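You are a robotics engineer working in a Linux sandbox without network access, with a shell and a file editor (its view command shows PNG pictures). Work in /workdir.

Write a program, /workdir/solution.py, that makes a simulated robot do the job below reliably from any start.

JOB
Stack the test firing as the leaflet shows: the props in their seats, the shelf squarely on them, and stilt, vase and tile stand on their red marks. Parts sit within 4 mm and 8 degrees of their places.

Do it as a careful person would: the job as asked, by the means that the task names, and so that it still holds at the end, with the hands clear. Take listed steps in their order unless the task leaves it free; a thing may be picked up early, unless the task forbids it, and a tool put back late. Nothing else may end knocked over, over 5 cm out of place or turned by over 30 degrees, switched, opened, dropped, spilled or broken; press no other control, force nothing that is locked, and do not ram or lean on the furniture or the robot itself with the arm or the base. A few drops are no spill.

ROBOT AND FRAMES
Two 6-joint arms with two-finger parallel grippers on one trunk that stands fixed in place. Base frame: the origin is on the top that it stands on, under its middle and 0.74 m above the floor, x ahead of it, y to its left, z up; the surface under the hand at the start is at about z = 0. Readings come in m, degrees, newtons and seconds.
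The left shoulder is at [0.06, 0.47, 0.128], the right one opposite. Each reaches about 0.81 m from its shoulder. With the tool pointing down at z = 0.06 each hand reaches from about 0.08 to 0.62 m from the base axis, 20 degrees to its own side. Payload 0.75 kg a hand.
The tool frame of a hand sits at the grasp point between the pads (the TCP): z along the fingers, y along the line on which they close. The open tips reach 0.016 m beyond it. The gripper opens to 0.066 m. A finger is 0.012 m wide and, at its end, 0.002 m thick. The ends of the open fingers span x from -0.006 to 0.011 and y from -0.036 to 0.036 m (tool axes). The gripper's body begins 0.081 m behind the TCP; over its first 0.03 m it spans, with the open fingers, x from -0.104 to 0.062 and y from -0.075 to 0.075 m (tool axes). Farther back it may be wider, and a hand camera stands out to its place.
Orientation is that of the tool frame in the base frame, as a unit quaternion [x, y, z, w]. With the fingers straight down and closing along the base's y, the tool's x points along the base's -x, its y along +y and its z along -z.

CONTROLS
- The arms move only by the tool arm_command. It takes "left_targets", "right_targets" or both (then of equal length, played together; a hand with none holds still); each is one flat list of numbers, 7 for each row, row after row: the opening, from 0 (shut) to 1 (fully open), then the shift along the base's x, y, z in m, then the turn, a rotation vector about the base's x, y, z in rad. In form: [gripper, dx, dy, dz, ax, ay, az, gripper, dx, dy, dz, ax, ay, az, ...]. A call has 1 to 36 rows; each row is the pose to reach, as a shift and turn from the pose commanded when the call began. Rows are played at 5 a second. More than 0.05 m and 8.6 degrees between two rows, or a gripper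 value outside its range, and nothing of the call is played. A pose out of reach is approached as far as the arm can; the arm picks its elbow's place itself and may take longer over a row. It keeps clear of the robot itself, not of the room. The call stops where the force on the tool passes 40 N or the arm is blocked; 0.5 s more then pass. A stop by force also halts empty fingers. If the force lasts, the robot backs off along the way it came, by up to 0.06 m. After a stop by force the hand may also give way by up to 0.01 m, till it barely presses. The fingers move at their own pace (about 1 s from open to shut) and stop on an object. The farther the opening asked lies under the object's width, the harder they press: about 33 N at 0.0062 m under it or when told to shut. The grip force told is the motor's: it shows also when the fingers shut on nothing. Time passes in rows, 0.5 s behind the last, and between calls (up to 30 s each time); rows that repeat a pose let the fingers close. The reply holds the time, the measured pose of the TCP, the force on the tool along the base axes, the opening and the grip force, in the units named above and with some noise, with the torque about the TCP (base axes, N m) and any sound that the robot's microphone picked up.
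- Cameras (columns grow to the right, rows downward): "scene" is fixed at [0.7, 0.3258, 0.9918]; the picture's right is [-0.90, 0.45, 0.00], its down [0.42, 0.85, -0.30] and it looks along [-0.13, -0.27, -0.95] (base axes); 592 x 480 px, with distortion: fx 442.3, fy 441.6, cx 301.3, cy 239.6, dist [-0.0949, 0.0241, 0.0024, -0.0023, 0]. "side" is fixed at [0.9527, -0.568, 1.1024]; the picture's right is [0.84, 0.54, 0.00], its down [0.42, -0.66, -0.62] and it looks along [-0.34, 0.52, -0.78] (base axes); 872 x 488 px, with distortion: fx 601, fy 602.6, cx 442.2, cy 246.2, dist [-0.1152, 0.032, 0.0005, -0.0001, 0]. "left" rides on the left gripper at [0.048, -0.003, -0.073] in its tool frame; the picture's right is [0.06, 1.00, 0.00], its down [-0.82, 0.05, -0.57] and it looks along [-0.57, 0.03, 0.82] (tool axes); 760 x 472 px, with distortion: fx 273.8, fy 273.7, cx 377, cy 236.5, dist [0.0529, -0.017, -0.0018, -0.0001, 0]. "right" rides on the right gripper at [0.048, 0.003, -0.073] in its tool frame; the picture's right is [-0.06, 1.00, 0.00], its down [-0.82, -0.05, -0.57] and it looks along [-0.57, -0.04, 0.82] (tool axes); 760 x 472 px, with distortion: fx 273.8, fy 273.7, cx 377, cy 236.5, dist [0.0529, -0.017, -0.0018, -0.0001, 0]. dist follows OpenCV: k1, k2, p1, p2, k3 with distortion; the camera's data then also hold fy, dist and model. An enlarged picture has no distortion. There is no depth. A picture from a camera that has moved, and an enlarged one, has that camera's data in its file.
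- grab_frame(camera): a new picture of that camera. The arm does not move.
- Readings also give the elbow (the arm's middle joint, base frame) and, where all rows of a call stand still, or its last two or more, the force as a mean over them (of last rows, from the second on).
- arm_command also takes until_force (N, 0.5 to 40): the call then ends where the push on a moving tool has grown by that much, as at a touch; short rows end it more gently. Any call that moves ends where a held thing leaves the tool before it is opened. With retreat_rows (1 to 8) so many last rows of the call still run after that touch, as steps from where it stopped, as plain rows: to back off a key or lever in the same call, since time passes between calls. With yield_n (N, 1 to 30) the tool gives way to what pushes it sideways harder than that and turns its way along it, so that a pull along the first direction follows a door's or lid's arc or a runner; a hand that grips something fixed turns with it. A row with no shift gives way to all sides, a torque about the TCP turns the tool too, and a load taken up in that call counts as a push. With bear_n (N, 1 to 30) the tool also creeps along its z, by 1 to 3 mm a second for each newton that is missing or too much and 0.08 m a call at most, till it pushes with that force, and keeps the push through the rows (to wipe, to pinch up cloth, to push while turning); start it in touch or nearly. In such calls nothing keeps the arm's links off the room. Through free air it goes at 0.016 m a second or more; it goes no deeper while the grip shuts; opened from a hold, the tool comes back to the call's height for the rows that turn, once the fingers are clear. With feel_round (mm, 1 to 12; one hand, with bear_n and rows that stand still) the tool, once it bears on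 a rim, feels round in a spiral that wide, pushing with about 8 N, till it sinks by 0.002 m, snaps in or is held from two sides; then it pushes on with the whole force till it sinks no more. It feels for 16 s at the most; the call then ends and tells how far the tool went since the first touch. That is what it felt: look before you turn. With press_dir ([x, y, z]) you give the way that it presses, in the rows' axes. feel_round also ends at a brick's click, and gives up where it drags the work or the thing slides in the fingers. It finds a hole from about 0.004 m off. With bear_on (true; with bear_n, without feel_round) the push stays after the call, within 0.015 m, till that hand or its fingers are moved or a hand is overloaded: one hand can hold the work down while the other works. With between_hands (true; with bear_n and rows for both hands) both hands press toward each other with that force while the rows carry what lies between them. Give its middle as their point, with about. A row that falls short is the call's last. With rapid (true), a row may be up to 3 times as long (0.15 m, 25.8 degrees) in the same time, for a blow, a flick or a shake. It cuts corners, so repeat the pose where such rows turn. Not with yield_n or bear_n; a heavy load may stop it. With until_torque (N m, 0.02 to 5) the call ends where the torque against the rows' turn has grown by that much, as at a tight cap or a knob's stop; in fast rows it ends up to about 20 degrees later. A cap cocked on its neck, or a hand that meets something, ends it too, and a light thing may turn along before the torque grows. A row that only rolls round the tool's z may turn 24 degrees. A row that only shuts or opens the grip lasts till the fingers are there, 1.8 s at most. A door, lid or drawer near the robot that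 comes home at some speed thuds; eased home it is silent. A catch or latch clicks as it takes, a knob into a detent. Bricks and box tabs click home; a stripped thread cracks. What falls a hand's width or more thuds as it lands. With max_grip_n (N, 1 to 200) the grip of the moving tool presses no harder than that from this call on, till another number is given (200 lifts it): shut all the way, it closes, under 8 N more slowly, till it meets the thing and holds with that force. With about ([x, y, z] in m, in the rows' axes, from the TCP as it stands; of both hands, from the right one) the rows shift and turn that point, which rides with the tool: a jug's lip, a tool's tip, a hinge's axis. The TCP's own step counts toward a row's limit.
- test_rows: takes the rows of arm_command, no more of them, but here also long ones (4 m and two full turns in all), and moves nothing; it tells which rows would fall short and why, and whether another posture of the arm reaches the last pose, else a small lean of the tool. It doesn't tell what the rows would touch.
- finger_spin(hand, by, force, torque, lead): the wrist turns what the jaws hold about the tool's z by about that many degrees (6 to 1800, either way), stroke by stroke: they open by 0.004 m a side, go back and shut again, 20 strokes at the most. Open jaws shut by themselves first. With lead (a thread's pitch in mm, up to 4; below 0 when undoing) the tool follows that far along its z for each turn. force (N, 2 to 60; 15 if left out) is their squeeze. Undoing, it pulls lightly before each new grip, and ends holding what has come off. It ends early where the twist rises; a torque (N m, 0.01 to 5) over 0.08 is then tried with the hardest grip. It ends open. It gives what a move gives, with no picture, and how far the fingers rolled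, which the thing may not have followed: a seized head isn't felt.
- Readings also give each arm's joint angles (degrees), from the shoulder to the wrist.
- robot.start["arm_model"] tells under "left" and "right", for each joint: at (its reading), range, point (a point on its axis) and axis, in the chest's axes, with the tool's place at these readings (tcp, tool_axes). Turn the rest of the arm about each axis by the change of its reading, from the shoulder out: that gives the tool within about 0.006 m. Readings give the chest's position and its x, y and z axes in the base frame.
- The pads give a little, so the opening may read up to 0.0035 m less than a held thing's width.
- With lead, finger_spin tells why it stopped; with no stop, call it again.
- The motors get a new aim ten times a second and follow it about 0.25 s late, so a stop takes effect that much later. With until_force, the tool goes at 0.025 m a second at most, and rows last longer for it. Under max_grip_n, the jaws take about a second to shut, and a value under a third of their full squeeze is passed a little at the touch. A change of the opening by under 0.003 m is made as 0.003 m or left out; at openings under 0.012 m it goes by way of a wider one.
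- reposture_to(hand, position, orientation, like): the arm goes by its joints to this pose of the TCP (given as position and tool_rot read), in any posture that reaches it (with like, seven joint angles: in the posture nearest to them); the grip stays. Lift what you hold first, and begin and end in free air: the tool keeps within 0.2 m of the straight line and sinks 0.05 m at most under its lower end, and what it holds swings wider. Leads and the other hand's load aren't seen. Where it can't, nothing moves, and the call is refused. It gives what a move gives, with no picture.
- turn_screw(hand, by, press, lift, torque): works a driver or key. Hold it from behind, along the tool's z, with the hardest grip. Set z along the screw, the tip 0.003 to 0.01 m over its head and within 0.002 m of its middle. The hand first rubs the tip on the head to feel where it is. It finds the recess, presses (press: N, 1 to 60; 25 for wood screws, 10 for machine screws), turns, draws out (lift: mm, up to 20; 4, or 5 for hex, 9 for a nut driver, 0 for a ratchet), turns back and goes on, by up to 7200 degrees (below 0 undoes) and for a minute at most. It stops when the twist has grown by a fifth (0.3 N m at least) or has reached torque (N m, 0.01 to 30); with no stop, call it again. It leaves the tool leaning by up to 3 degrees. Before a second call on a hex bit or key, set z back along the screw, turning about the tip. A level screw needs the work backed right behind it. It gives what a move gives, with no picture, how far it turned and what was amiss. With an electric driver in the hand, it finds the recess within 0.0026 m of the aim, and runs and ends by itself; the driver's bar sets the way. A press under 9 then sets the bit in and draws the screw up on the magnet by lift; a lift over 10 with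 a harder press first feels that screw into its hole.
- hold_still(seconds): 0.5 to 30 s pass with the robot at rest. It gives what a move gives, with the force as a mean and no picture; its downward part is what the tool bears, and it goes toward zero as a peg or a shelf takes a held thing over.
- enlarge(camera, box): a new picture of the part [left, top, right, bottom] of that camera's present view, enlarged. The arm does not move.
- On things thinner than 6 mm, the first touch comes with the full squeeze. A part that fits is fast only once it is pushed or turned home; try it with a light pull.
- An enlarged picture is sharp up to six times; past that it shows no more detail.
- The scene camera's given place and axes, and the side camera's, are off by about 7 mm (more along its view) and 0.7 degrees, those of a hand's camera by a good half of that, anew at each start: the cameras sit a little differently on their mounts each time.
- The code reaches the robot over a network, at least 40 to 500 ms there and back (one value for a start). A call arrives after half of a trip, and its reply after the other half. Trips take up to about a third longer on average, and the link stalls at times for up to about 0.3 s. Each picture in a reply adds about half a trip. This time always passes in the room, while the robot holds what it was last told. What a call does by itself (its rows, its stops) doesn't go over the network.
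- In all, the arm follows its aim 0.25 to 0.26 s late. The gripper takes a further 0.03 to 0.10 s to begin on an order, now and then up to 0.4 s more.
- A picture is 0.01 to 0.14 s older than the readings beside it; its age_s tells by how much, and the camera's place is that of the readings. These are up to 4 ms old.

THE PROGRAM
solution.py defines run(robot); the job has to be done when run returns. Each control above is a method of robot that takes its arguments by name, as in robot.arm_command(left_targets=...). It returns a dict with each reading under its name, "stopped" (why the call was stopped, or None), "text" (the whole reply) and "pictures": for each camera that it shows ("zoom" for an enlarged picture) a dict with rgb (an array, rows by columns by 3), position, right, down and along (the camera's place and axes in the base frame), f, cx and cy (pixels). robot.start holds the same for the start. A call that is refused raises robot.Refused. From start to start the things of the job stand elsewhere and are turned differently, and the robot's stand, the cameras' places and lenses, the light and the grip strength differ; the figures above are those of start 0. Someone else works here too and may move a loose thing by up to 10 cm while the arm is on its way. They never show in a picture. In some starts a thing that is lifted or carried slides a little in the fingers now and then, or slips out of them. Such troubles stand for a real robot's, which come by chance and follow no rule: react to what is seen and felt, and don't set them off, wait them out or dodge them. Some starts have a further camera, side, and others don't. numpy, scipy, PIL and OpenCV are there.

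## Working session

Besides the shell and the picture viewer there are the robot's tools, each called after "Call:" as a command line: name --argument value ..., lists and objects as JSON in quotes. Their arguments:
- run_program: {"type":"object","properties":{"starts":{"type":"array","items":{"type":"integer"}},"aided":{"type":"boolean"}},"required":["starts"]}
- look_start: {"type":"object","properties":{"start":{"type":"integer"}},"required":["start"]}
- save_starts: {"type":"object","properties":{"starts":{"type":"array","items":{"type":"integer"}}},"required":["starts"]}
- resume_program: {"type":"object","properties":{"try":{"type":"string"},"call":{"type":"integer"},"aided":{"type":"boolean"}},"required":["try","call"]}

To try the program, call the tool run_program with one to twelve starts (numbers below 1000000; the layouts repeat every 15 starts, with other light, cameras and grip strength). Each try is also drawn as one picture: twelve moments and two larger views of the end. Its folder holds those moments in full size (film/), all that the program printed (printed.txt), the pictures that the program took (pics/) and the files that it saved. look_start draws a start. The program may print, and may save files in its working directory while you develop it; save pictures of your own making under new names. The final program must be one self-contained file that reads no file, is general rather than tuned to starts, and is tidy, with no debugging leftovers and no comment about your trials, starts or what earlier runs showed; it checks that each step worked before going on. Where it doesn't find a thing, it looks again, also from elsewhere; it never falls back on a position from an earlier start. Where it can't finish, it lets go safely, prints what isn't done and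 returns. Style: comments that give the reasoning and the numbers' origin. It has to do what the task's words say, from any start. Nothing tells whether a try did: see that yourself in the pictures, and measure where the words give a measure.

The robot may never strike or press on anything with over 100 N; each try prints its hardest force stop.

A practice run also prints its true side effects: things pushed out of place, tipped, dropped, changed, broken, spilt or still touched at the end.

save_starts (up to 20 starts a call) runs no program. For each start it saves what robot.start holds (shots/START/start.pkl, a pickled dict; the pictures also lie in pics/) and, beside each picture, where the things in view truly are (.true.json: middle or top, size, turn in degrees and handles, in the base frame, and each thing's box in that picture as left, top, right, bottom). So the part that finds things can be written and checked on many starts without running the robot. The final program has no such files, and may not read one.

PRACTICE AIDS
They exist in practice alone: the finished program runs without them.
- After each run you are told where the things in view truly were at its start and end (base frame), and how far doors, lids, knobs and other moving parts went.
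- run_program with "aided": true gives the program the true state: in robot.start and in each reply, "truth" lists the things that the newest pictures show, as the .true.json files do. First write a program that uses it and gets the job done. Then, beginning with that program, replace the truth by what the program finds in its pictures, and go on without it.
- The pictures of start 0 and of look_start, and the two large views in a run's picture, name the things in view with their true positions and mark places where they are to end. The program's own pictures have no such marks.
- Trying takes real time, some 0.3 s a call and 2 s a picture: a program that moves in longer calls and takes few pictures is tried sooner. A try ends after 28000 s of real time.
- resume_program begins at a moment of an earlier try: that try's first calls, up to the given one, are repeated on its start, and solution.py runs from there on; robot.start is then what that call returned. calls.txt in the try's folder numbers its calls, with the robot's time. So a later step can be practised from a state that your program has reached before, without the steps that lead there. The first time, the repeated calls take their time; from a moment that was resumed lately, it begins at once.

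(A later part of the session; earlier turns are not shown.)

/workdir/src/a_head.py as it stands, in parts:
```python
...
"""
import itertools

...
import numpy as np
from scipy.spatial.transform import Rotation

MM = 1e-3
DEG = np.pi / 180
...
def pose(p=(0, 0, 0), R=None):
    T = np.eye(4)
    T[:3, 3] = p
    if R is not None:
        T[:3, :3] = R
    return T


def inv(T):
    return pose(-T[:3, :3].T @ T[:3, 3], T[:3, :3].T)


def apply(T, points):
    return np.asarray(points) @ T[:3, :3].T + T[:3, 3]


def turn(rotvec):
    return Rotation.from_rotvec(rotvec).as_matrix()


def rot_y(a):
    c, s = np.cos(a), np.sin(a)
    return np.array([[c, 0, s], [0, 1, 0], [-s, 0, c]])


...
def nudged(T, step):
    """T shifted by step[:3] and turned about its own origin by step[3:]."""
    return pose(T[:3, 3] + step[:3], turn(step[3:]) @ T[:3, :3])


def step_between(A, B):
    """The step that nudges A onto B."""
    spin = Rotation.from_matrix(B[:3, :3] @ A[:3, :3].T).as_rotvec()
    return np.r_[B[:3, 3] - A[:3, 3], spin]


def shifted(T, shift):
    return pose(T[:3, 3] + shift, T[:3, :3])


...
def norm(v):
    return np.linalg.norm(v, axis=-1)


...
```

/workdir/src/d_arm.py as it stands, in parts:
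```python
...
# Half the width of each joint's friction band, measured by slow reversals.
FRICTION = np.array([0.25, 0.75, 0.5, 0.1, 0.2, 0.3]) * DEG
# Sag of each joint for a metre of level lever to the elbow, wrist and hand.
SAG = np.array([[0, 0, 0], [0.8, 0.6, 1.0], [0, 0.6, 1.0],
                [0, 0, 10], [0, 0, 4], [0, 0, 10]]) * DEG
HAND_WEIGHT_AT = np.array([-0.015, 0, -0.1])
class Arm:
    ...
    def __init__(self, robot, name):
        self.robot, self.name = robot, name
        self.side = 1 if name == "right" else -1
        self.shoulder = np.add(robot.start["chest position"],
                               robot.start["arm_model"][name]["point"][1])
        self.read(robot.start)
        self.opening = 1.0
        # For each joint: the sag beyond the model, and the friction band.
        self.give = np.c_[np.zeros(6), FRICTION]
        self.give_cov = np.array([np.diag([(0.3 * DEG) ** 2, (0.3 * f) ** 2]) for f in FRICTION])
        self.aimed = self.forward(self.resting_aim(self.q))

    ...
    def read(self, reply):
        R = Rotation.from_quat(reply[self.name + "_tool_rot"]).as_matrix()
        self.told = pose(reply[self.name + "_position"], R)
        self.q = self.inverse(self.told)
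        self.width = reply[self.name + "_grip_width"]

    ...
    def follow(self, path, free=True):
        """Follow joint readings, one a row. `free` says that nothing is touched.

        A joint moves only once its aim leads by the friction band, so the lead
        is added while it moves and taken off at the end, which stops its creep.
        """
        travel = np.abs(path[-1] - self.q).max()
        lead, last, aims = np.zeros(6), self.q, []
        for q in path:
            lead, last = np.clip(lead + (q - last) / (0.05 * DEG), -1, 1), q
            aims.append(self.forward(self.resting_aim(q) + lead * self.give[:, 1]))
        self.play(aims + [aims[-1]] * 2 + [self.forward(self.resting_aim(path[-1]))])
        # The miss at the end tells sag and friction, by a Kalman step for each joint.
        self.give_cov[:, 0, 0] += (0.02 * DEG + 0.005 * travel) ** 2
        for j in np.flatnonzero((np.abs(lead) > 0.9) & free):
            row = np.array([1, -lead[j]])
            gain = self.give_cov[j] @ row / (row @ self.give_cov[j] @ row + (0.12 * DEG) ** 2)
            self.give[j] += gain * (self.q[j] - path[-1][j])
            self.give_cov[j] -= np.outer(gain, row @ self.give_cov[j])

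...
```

```bash
cd /workdir && cat > src/b_shapes.py <<'EOF'
# ---------------------------------------------------------------------------
# Shapes. Sizes are in mm, measured in enlarged pictures of the parts. Each
# shape has its origin in the middle of its foot.
# ---------------------------------------------------------------------------
# Typical RGB of each surface. Only the way the colour changes across an edge
# is used, so the light and a camera's colour cast matter little.
PAINTS = dict(
    table=(205, 170, 120), board=(108, 82, 63), wood=(190, 155, 100),
    slab=(222, 205, 162), slab_side=(165, 148, 115), band=(55, 48, 42),
    seat=(175, 155, 118), red=(135, 58, 36), wash=(228, 218, 200),
    clay=(210, 165, 112), clay_side=(178, 128, 80), hole=(60, 42, 28),
    stilt=(222, 210, 188), stilt_side=(175, 160, 135), pink=(205, 105, 110),
    pink_inside=(115, 48, 58), yellow=(205, 165, 35), brick=(175, 78, 44),
    slot=(60, 22, 13), green=(95, 155, 95), blue=(85, 110, 180),
    paper=(205, 198, 185), black=(25, 22, 20), room=(140, 130, 115))
PAINT_NAMES = list(PAINTS)
MARK_WIDTH = 1.6 * MM


def circle(r, x=0, y=0, n=32):
    a = np.arange(n) * 2 * np.pi / n
    return np.c_[x + r * np.cos(a), y + r * np.sin(a)]


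def oblong(half_x, half_y, x=0, y=0, cut=0):
    """An anticlockwise outline, with its corners cut off if asked."""
    if cut:
        half = [(half_x, half_y - cut), (half_x - cut, half_y),
                (cut - half_x, half_y), (-half_x, half_y - cut)]
    else:
        half = [(half_x, half_y), (-half_x, half_y)]
    return np.r_[np.array(half), -np.array(half)] + (x, y)


def at_height(outline, z):
    return np.c_[outline, np.full(len(outline), z)]


class Shape:
    """Painted triangles and red lines to see it by, and solids to keep clear of.

    `period` is the turn about the vertical after which it looks the same; a
    round shape has 0.
    """

    def __init__(self, period=360):
        self.period = period * DEG
        self.points, self.faces, self.paints, self.lifts = [], [], [], []
        self.marks, self.solids = np.zeros((0, 2, 3)), np.zeros((0, 7))

    def _add(self, points, faces, paints, lift=0.0):
        self.faces += list(np.add(faces, len(self.points)))
        self.points += list(points * MM)
        self.paints += [PAINT_NAMES.index(paint) for paint in paints]
        self.lifts += [lift] * len(faces)
        return self

    def loft(self, rings, paints):
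        """A body through (outline, z) rings. Paints run from the foot to the top,
        and a body that closes on itself has no top."""
        n = len(rings[0][0])
        fan = np.array([(0, i, i + 1) for i in range(1, n - 1)])
        band = np.array([face for i in range(n) for j in [(i + 1) % n]
                         for face in ((i, j, j + n), (i, j + n, i + n))])
        parts = [(band + k * n, paints[k]) for k in range(len(rings) - 1)]
        if len(paints) == len(rings):
            parts += [(fan[:, ::-1], paints[0]), (fan + (len(rings) - 1) * n, paints[-1])]
        return self._add(np.vstack([at_height(*ring) for ring in rings]),
                         np.vstack([faces for faces, _ in parts]),
                         [paint for faces, paint in parts for _ in faces])

    def lathe(self, profile, paints, x=0, y=0, n=32):
        return self.loft([(circle(r, x, y, n), z) for r, z in profile], paints)

    def block(self, half_x, half_y, low, high, side, top, x=0, y=0):
        outline = oblong(half_x, half_y, x, y)
        self.solid(low, high, half_x, half_y, x=x, y=y)
        return self.loft([(outline, low), (outline, high)], [side, top])

    def opening(self, outline, z, paint):
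        """A recess, drawn as a dark patch that shows through the top face."""
        fan = [(0, i, i + 1) for i in range(1, len(outline) - 1)]
        return self._add(at_height(outline, z), fan, [paint] * len(fan), lift=4.5 * MM)

    def mark(self, outline, z):
        line = at_height(outline, z) * MM
        self.marks = np.r_[self.marks, np.stack([line, np.roll(line, -1, 0)], 1)]
        return self

    def solid(self, low, high, half_x=0, half_y=0, r=0, x=0, y=0):
        """An upright box grown sideways by r; without the box, a cylinder."""
        row = np.array([[x, y, (low + high) / 2, half_x, half_y, (high - low) / 2, r]])
        self.solids = np.r_[self.solids, row * MM]
        return self

    def done(self):
        self.points, self.faces = np.array(self.points), np.array(self.faces)
        self.paints, self.lifts = np.array(self.paints), np.array(self.lifts)
        a, b, c = self.points[self.faces].transpose(1, 0, 2)
        self.normals = np.cross(b - a, c - a)
        sides = {}
        for k, face in enumerate(self.faces.tolist()):
            for i, j in zip(face, face[1:] + face[:1]):
                sides.setdefault((min(i, j), max(i, j)), []).append(k)
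        self.edges = np.array(list(sides))
        self.sides = np.array([(s[0], s[-1]) for s in sides.values()])
        self.low, self.high = self.points.min(0), self.points.max(0)
        self.middle = (self.low + self.high) / 2
        self.radius = norm(self.points - self.middle).max()
        return self

    @functools.cached_property
    def skin(self):
        """Points some 7 mm apart all over the surface, the corners among them."""
        points = [self.points]
        for corners in self.points[self.faces]:
            n = int(norm(corners - np.roll(corners, 1, 0)).max() / (5 * MM)) + 1
            i, j = np.triu_indices(n + 1)
            points.append(np.c_[i, j - i, n - j] / n @ corners)
        points = np.vstack(points)
        return points[np.unique(np.round(points / (7 * MM)), axis=0, return_index=True)[1]]


def board_shape():
    shape = Shape().block(140, 340, 0, 12, "table", "board")
    shape.block(12.7, 50, 12, 26, "wood", "wood", x=-85, y=-180)  # the tiles' rack
    for y in (183, 287):  # the shelf's rests
        shape.block(48, 8, 12, 42, "wood", "wood", x=-55, y=y)
    return shape.done()


def slab_shape():
    outline = oblong(80.2, 100.1, cut=15)
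    shape = Shape().loft([(outline, z) for z in (0, 5, 17.7, 30)],
                         ["slab_side", "band", "slab_side", "slab"])
    for x, y, _ in SEATS:
        shape.opening(circle(13.5, x, y), 30, "seat")
    return shape.mark(circle(24, *STILT_MARK[:2], n=48), 30).solid(0, 30, 62, 82, 18).done()


def shelf_shape():
    outline = oblong(62, 82)
    shape = Shape().loft([(outline, 0), (outline, 10)], ["clay", "wash"]).solid(0, 10, 13, 12)
    for side in (-1, 1):
        shape.opening(oblong(12.9, 12.9, 0, 25 * side, cut=1.5), 10, "hole")
        shape.solid(0, 10, 24.5, 82, x=37.5 * side).solid(0, 10, 13, 22, y=60 * side)
    shape.mark(circle(21, *VASE_MARK[:2], n=48), 10)
    return shape.mark(oblong(15, 40, *STAND_MARK[:2]), 10).done()


def stilt_shape():
    shape = Shape(120).lathe([(21, 0), (21, 9.3), (12, 9.3), (12, 0), (21, 0)],
                             ["stilt_side", "stilt", "stilt_side", "stilt_side"])
    for x, y in -circle(16, n=3):
        shape.lathe([(3.3, 9.3), (1.4, 14)], ["stilt_side", "stilt"], x, y, n=12)
    return shape.solid(0, 9.3, r=21.3).solid(9.3, 14, r=18).done()


def stand_shape():
    shape = Shape(180).block(12.9, 37, 0, 18, "brick", "brick")
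    for x, y, _ in SLOTS.values():
        shape.opening(oblong(3.95, 13.4, x, y), 17.3, "slot")
    return shape.done()


def tile_shape(glaze):
    outline = oblong(3.5, 13)
    shape = Shape(180).loft([(outline, z) for z in (0, 20.7, 50)], ["clay_side", glaze, glaze])
    return shape.solid(0, 50, 3.5, 13).done()


def finger_shape(side):
    """In tool axes, from the inner edge of the tip. The wedge has a bulge at its root."""
    sections = [(-81, -24, 19, 8, 27), (-58, -24, 26, 7.3, 27), (-44, -23, 25.5, 6, 27),
                (-39, -21.7, 18.8, 5.4, 26.5), (16, -1.8, 8.2, -0.1, 1.55)]
    rings = [(oblong((x1 - x0) / 2, (y1 - y0) / 2, (x1 + x0) / 2, side * (y1 + y0) / 2), z)
             for z, x0, x1, y0, y1 in sections]
    return Shape().loft(rings, ["black"] * 5).done()


# Where each part's foot belongs on the thing that bears it, as the leaflet shows.
STILT_MARK, BOWL_REST = (18, 0, 30), (0, 0, 14)
SEATS = [(-47, 0, 26), (42, -62, 26), (42, 62, 26)]
SHELF_REST = (0, 0, 90)
VASE_MARK, STAND_MARK = (-37, 0, 10), (40, 0, 10)
SLOTS = {"blue tile": (0, -18, 5), "green tile": (0, 18, 5)}
RACK_SLOTS = [(-85, -210, 17), (-85, -150, 17)]

SHAPES = {
    "table": Shape().block(365, 700, -20, 0, "table", "table", x=265).done(),
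    "board": board_shape(),
    "slab": slab_shape(),
    "shelf": shelf_shape(),
    "stilt": stilt_shape(),
    "stand": stand_shape(),
    "blue tile": tile_shape("blue"),
    "green tile": tile_shape("green"),
    "prop": Shape(0).lathe([(11.4, 0), (12.5, 1.1), (12.5, 62.9), (11.4, 64)],
                           ["clay_side", "clay_side", "clay", "clay"])
                    .opening(circle(5, n=20), 64, "hole").solid(0, 64, r=12.8).done(),
    "bowl": Shape(0).lathe([(22.9, 0), (26, 4.2), (28.1, 13.7), (28.3, 25), (28.5, 36),
                            (25, 36), (25, 13), (18, 4)], ["pink"] * 5 + ["pink_inside"] * 3)
                    .solid(0, 36, r=28.5).done(),
    "vase": Shape(0).lathe([(17.6, 0), (23.9, 8.3), (26.3, 21.6), (23.4, 37.6), (12.2, 54.6),
                            (11, 62.9), (14, 70)], ["yellow"] * 7)
                    .opening(circle(9, n=20), 70, "hole")
                    .solid(0, 38, r=26.3).solid(38, 48, r=22).solid(48, 70, r=15).done(),
    # The leaflet's sheet, in axes along its slant; its solid reaches back to the strut.
    "leaflet": Shape().loft([(oblong(164, 210, -164), z) for z in (-1, 0)], ["paper"] * 2)
                      .solid(-40, 0, 164, 210, x=-164).done(),
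}
FINGERS = {side: finger_shape(side) for side in (-1, 1)}
LEAFLET_SLANT = rot_y(54 * DEG)


class Thing:
    """A shape at a pose. Its doubt holds it near that pose in a fit; None fixes it."""

    def __init__(self, name, T, doubt=None, shape=None, rides=False):
        self.name, self.T, self.doubt, self.rides = name, T, doubt, rides
        self.shape = shape or SHAPES[name]

    @property
    def p(self):
        return self.T[:3, 3]

    @property
    def middle(self):
        return apply(self.T, self.shape.middle)

    def moved_to(self, T):
        return Thing(self.name, T, self.doubt, self.shape, self.rides)

    def distances(self, points):
        """How far each point lies outside the solids (below 0 inside)."""
        solids = self.shape.solids[:, None]
        beyond = np.abs(apply(inv(self.T), points) - solids[..., :3]) - solids[..., 3:6]
        x, y, z = beyond.transpose(2, 0, 1)
        aside = box_distance(x, y) - solids[..., 6]
        return box_distance(aside, z).min(0)


def box_distance(a, b):
    """The distance from a corner, given how far a point lies beyond its two sides."""
    return np.hypot(np.maximum(a, 0), np.maximum(b, 0)) + np.minimum(np.maximum(a, b), 0)


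def clearance(points, radii, things, enough=30 * MM):
    """The least gap between some balls and the things, up to `enough`."""
    radii = np.broadcast_to(radii, len(points))
    for thing in things:
        near = norm(points - thing.middle) - radii < thing.shape.radius + max(enough, 0)
        if near.any():
            enough = min(enough, (thing.distances(points[near]) - radii[near]).min())
    return enough


EOF
cat > src/c_vision.py <<'EOF'
# ---------------------------------------------------------------------------
# Seeing: the shapes' edges are drawn into a picture, the real edges are sought
# beside them, and camera and things are moved till the two agree.
# ---------------------------------------------------------------------------
# Brightness, red against green and yellow against blue. The two hues count
# double, since shade changes them less than it changes brightness.
OPPONENT = np.array([[0.33, 0.34, 0.33], [1.2, -1.2, 0], [0.6, 0.6, -1.2]], np.float32)
PAINT_HUES = np.array(list(PAINTS.values())) @ OPPONENT.T
WIDEST_SHIFT = 48


class Picture:
    """A picture with its lens. Camera axes: x right, y down, z along."""

    def __init__(self, data):
        self.rgb = data["rgb"]
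        self.size = np.array(self.rgb.shape[1::-1])
        self.f = np.array([data["f"], data.get("fy", data["f"])])
        self.centre = np.array([data["cx"], data["cy"]])
        self.dist = np.array(data.get("dist", np.zeros(5)), float)
        axes = np.c_[data["right"], data["down"], data["along"]]
        self.told = pose(data["position"], Rotation.from_matrix(axes).as_matrix())
        self.hues = cv2.GaussianBlur(self.rgb.astype(np.float32) @ OPPONENT.T, (0, 0), 0.7)
        self._slopes = {}

    def pixels(self, points):
        depth = np.maximum(points[..., 2], 1e-4)
        x, y = points[..., 0] / depth, points[..., 1] / depth
        k1, k2, p1, p2, _ = self.dist
        r2 = np.minimum(x * x + y * y, 3.0)  # the lens model ends at the corners
        gain = 1 + k1 * r2 + k2 * r2 * r2
        bent = np.stack([x * gain + 2 * p1 * x * y + p2 * (r2 + 2 * x * x),
                         y * gain + p1 * (r2 + 2 * y * y) + 2 * p2 * x * y], -1)
        return bent * self.f + self.centre

    def rays(self, pixels):
        rays = np.c_[(pixels - self.centre) / self.f, np.ones(len(pixels))]
        for _ in range(6):
            rays[:, :2] += (pixels - self.pixels(rays)) / self.f
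        return rays

    def holds(self, pixels, margin=0):
        return ((pixels >= margin) & (pixels <= self.size - 1 - margin)).all(-1)

    def slopes(self, shrink):
        """The hues' slopes across and down a shrunk copy, with a border all round."""
        if shrink not in self._slopes:
            small = cv2.GaussianBlur(self.hues, (0, 0), 0.7 * shrink)[::shrink, ::shrink]
            slopes = np.dstack([cv2.Sobel(small, -1, 1, 0), cv2.Sobel(small, -1, 0, 1)]) / 8
            slopes /= norm(slopes)[..., None] + 6  # so that no one strong edge decides
            self._slopes[shrink] = np.pad(slopes, [(WIDEST_SHIFT,) * 2] * 2 + [(0, 0)])
        return self._slopes[shrink]


def cast(things, camera, rays):
    """Depth, thing and paint that each ray meets first; -1 stands for the room."""
    depth = np.full(len(rays), np.inf)
    owner, paint = np.full(len(rays), -1), np.full(len(rays), -1)
    units = rays / norm(rays)[:, None]
    for k, thing in enumerate(things):
        shape, T = thing.shape, inv(camera) @ thing.T
        near = np.flatnonzero(norm(np.cross(units, apply(T, shape.middle))) < shape.radius)
        if not len(near):
            continue
        corners = apply(T, shape.points)[shape.faces]
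        front = np.flatnonzero(np.linalg.det(corners) < -1e-13)
        if not len(front):
            continue
        # A ray meets a triangle where it is a positive mix of the corners.
        unmix = np.linalg.inv(corners[front]).transpose(2, 1, 0).astype(np.float32)
        mix = rays[near].astype(np.float32) @ unmix
        with np.errstate(divide="ignore"):
            reach = np.where(mix.min(0) >= 0, 1 / mix.sum(0), np.inf)
        face = (reach - shape.lifts[front].astype(np.float32)).argmin(1)
        reach = reach[np.arange(len(near)), face]
        wins = reach < depth[near]
        depth[near[wins]], owner[near[wins]] = reach[wins], k
        paint[near[wins]] = shape.paints[front[face[wins]]]
    return depth, owner, paint


class Edges:
    """Points along the visible edges of the watched things in one picture."""

    def __init__(self, picture, camera, things, watched, spacing=5.0):
        self.picture, self.things = picture, things
        rows = [self._sample(things.index(thing), camera, spacing) for thing in watched]
        self.owner, self.local, self.along, self.is_mark = map(np.concatenate, zip(*rows))
        points, pixels, normals = self.place(camera)
        aside = [picture.rays(pixels + side * normals) for side in (-2, 2)]
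        found = cast(things, camera, np.vstack([points / points[:, 2:], *aside]))
        depth, owner, paint = (a.reshape(3, -1) for a in found)
        hidden = depth[0] < points[:, 2] - 3 * MM
        hidden |= ((owner != self.owner) & (depth < points[:, 2] - 6 * MM)).any(0)
        before = np.where(self.is_mark, PAINT_NAMES.index("red"), paint[1])
        self.change = PAINT_HUES[paint[2]] - PAINT_HUES[before]
        # Against the room, or between like colours, either side may be the brighter.
        self.unsure = (paint[1:] < 0).any(0) | (norm(self.change) < 45)
        keep = ~hidden & (norm(self.change) > 15)
        for name in ("owner", "local", "along", "is_mark", "change", "unsure"):
            setattr(self, name, getattr(self, name)[keep])

    def _sample(self, k, camera, spacing):
        shape, T = self.things[k].shape, inv(camera) @ self.things[k].T
        front = ((inv(T)[:3, 3] - shape.points[shape.faces[:, 0]]) * shape.normals).sum(1) > 0
        a, b = shape.sides.T
        shows = (front[a] != front[b]) | (
            front[a] & ((a == b) | (shape.paints[a] != shape.paints[b])))
        lines = np.r_[shape.points[shape.edges[shows]], shape.marks]
        # Short pieces keep the spacing even along lines that run toward the lens.
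        count = np.ceil(norm(lines[:, 1] - lines[:, 0]) / (4 * MM) + 1e-6).astype(int)
        line = np.repeat(np.arange(len(lines)), count)
        nth = np.arange(len(line)) - np.repeat(np.cumsum(count) - count, count)
        piece = (lines[line, 1] - lines[line, 0]) / count[line, None]
        start = lines[line, 0] + piece * nth[:, None]
        ends = apply(T, np.stack([start, start + piece], 1))
        pixels = self.picture.pixels(ends)
        seen = (ends[..., 2] > 0.02).all(1) & self.picture.holds(pixels, 6).any(1)
        run = np.r_[0, np.cumsum(norm(pixels[:, 1] - pixels[:, 0]) * seen)]
        stops = np.arange(spacing / 2, run[-1], spacing)
        i = np.searchsorted(run, stops, "right") - 1
        local = start[i] + piece[i] * ((stops - run[i]) / (run[i + 1] - run[i]))[:, None]
        inside = self.picture.holds(self.picture.pixels(apply(T, local)), 6)
        i, local = i[inside], local[inside]
        return np.full(len(i), k), local, piece[i] / norm(piece[i])[:, None], line[i] >= shows.sum()

    def place(self, camera):
        """The points in the camera's axes, their pixels and the edges' normals."""
        T = (inv(camera) @ np.array([thing.T for thing in self.things]))[self.owner]
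        points = np.einsum("nij,nj->ni", T[:, :3, :3], self.local) + T[:, :3, 3]
        ahead = points + np.einsum("nij,nj->ni", T[:, :3, :3], self.along) * 1e-4
        pixels = self.picture.pixels(points)
        tangents = self.picture.pixels(ahead) - pixels
        tangents /= norm(tangents)[:, None] + 1e-12
        return points, pixels, tangents[:, ::-1] * (1, -1)

    def search(self, camera, reach):
        """Find the real edge within `reach` pixels of each point."""
        points, pixels, normals = self.place(camera)
        if not len(points):
            self.found, self.weight = pixels, np.zeros(0)
            return
        offsets = np.arange(-reach - 0.5, reach + 0.6, 0.5)
        tangents = normals[:, ::-1] * (-1, 1)

        def slope(offset):
            line = pixels[:, None] + offset[..., None] * normals[:, None]
            total = 0
            for sign, t in itertools.product((-1, 1), (-1.5, 0, 1.5)):
                at = line + 0.75 * sign * normals[:, None] + t * tangents[:, None]
                total = total + sign * cv2.remap(self.picture.hues, at.astype(np.float32), None,
                                                 cv2.INTER_LINEAR, borderMode=cv2.BORDER_REPLICATE)
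            return total / 4.5

        # A red line is two opposite edges, one line's width apart.
        half = np.maximum(0.4 * MARK_WIDTH * self.picture.f[0] / points[:, 2], 1.0) * self.is_mark
        step = slope(offsets + half[:, None])
        if self.is_mark.any():
            step[self.is_mark] = (step - slope(offsets - half[:, None]))[self.is_mark] / 2
        size = norm(step) + 1e-6
        agree = (step * self.change[:, None]).sum(2) / size / norm(self.change)[:, None]
        score = size * np.clip(1.5 * agree, 0.8 * self.unsure[:, None], 1)
        left, mid, right = score[:, :-2], score[:, 1:-1], score[:, 2:]
        peaks = np.where((mid > left) & (mid >= right), mid, 0)
        best = (np.sqrt(peaks) * np.exp(-0.5 * (offsets[1:-1] / reach) ** 2)).argmax(1)
        left, mid, right, peak = (a[np.arange(len(best)), best] for a in (left, mid, right, peaks))
        fine = np.clip(0.5 * (right - left) / np.maximum(2 * mid - left - right, 1e-6), -1, 1)
        self.found = pixels + (offsets[1:-1][best] + 0.5 * fine)[:, None] * normals
        # Grain gives slopes of about 2 a pixel, a clear edge 10 or more.
        self.weight = np.clip((peak - 2.5) / 7.5, 0, 1)

    def misses(self, camera):
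        _, pixels, normals = self.place(camera)
        return ((self.found - pixels) * normals).sum(1)

    def best_shifts(self, camera, reach, shrink, count=1):
        """(score, shift in pixels) where all points together best lie on edges."""
        _, pixels, normals = self.place(camera)
        use = ~self.is_mark & self.picture.holds(pixels, shrink)
        if use.sum() < 8:
            return []
        unit = self.change / norm(self.change)[:, None]
        expected = (normals[:, :, None] * unit[:, None]).reshape(-1, 6).astype(np.float32)
        slopes, r = self.picture.slopes(shrink), min(int(reach / shrink), WIDEST_SHIFT)
        at = np.rint(pixels[use] / shrink).astype(int) + WIDEST_SHIFT
        score = sum(slopes[v - r:v + r + 1, u - r:u + r + 1] @ e
                    for e, (u, v) in zip(expected[use], at)) / use.sum()
        v, u = np.nonzero(score >= cv2.dilate(score, np.ones((5, 5))))
        return [(score[v[k], u[k]], np.array([u[k] - r, v[k] - r]) * float(shrink))
                for k in np.argsort(-score[v, u])[:count]]


class Fit:
    """Camera and watched things, moved till their edges match the picture.

    The things themselves stay as they are. `seen` has a copy of each at its new
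    pose, with its number of edge points and the share that found an edge.
    """

    def __init__(self, picture, camera, camera_cov, things, watched, reaches, first=None):
        self.picture, self.camera = picture, camera if first is None else first
        self.seen = {thing: thing.moved_to(thing.T) for thing in things}
        self._ride(camera)
        twins, watched = list(self.seen.values()), [self.seen[thing] for thing in watched]
        free = [twin for twin in watched if twin.doubt is not None]
        stiffness = block_diag(np.linalg.inv(camera_cov), *(np.diag(t.doubt ** -2) for t in free))
        moved = np.r_[step_between(camera, self.camera), np.zeros(6 * len(free))]
        for n, reach in enumerate(reaches):
            if n % 2 == 0:
                self.edges = Edges(picture, self.camera, twins, watched)
            self.edges.search(self.camera, reach)
            for _ in range(3):
                J, miss = self._slopes(twins, free)
                # Far misses are other edges. Neighbouring points err together, so
                # each counts as 1.5 pixels of noise.
                weight = self.edges.weight / (1 + (miss / (0.35 * reach)) ** 2) ** 2 / 1.5 ** 2
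                H = stiffness + J.T @ (J * weight[:, None])
                step = np.linalg.solve(H, J.T @ (miss * weight) - stiffness @ moved)
                moved += step
                for twin, part in zip(free, step[6:].reshape(-1, 6)):
                    twin.T = nudged(twin.T, part)
                before, self.camera = self.camera, nudged(self.camera, step[:6])
                self._ride(before)
        cov = np.linalg.inv(H)
        self.camera_cov = cov[:6, :6]
        for twin, spread in zip(free, np.sqrt(np.diag(cov))[6:].reshape(-1, 6)):
            twin.doubt = spread
        good = (np.abs(self.edges.misses(self.camera)) < 1.3) & (self.edges.weight > 0.1)
        for k, twin in enumerate(twins):
            twin.points = int((self.edges.owner == k).sum())
            twin.share = good[self.edges.owner == k].sum() / max(twin.points, 1)
        self.share = good.sum() / max(len(good), 1)

    def _ride(self, before):
        for twin in self.seen.values():
            if twin.rides:
                twin.T = self.camera @ inv(before) @ twin.T

    def _slopes(self, twins, free):
        """How each point's miss changes with the steps of camera and things."""
        camera, owner = self.camera, self.edges.owner
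        points, pixels, normals = self.edges.place(camera)
        pull = np.c_[normals, -(normals * points[:, :2]).sum(1) / points[:, 2]]
        pull = (pull * self.picture.f[0] / points[:, 2:]) @ camera[:3, :3].T
        world = apply(camera, points)

        def about(T, mine):
            return np.c_[pull, np.cross(world - T[:3, 3], pull)] * mine[:, None]

        stays = np.array([not twin.rides for twin in twins])[owner]
        columns = [-about(camera, stays)] + [about(t.T, owner == twins.index(t)) for t in free]
        return np.hstack(columns), ((self.edges.found - pixels) * normals).sum(1)


def swung(picture, camera, shift):
    """The camera, turned so that what it sees moves by so many pixels."""
    return camera @ pose(R=turn([shift[1] / picture.f[1], -shift[0] / picture.f[0], 0]))


def slid(picture, camera, thing, shift):
    """The thing's pose, moved level so that it shows so many pixels aside."""
    pixel = picture.pixels(apply(inv(camera), thing.middle)) + shift
    ray = camera[:3, :3] @ picture.rays(pixel[None])[0]
    way = camera[:3, 3] - thing.middle
    return shifted(thing.T, way - ray * way[2] / ray[2])


EOF
sed -i 's/^import itertools/import functools\nimport itertools/; s/^from scipy.spatial.transform/from scipy.linalg import block_diag\nfrom scipy.spatial.transform/' src/a_head.py
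python - <<'EOF'
import re
s=open('/workdir/src/d_arm.py').read()
s=s.replace("FRICTION = np.array([0.25, 0.75, 0.5, 0.1, 0.2, 0.3]) * DEG","FRICTION = np.array([0.32, 0.68, 0.43, 0.09, 0.07, 0.23]) * DEG\n# How far a joint ends from where this model expects it.\nSCATTER = np.array([0.1, 0.15, 0.2, 0.15, 0.2, 0.17]) * DEG")
s=s.replace("[0, 0, 10], [0, 0, 4], [0, 0, 10]]","[0, 0, 5], [0, 0, 4], [0, 0, 0]]")
s=s.replace("(0.3 * f) ** 2","(0.15 * f) ** 2").replace("(0.3 * DEG) ** 2,","(0.2 * DEG) ** 2,").replace("(0.02 * DEG + 0.005 * travel)","(0.015 * DEG + 0.002 * travel)").replace("(0.12 * DEG) ** 2)","SCATTER[j] ** 2)")
open('/workdir/src/d_arm.py','w').write(s)
EOF
```

```text
(no output)
```

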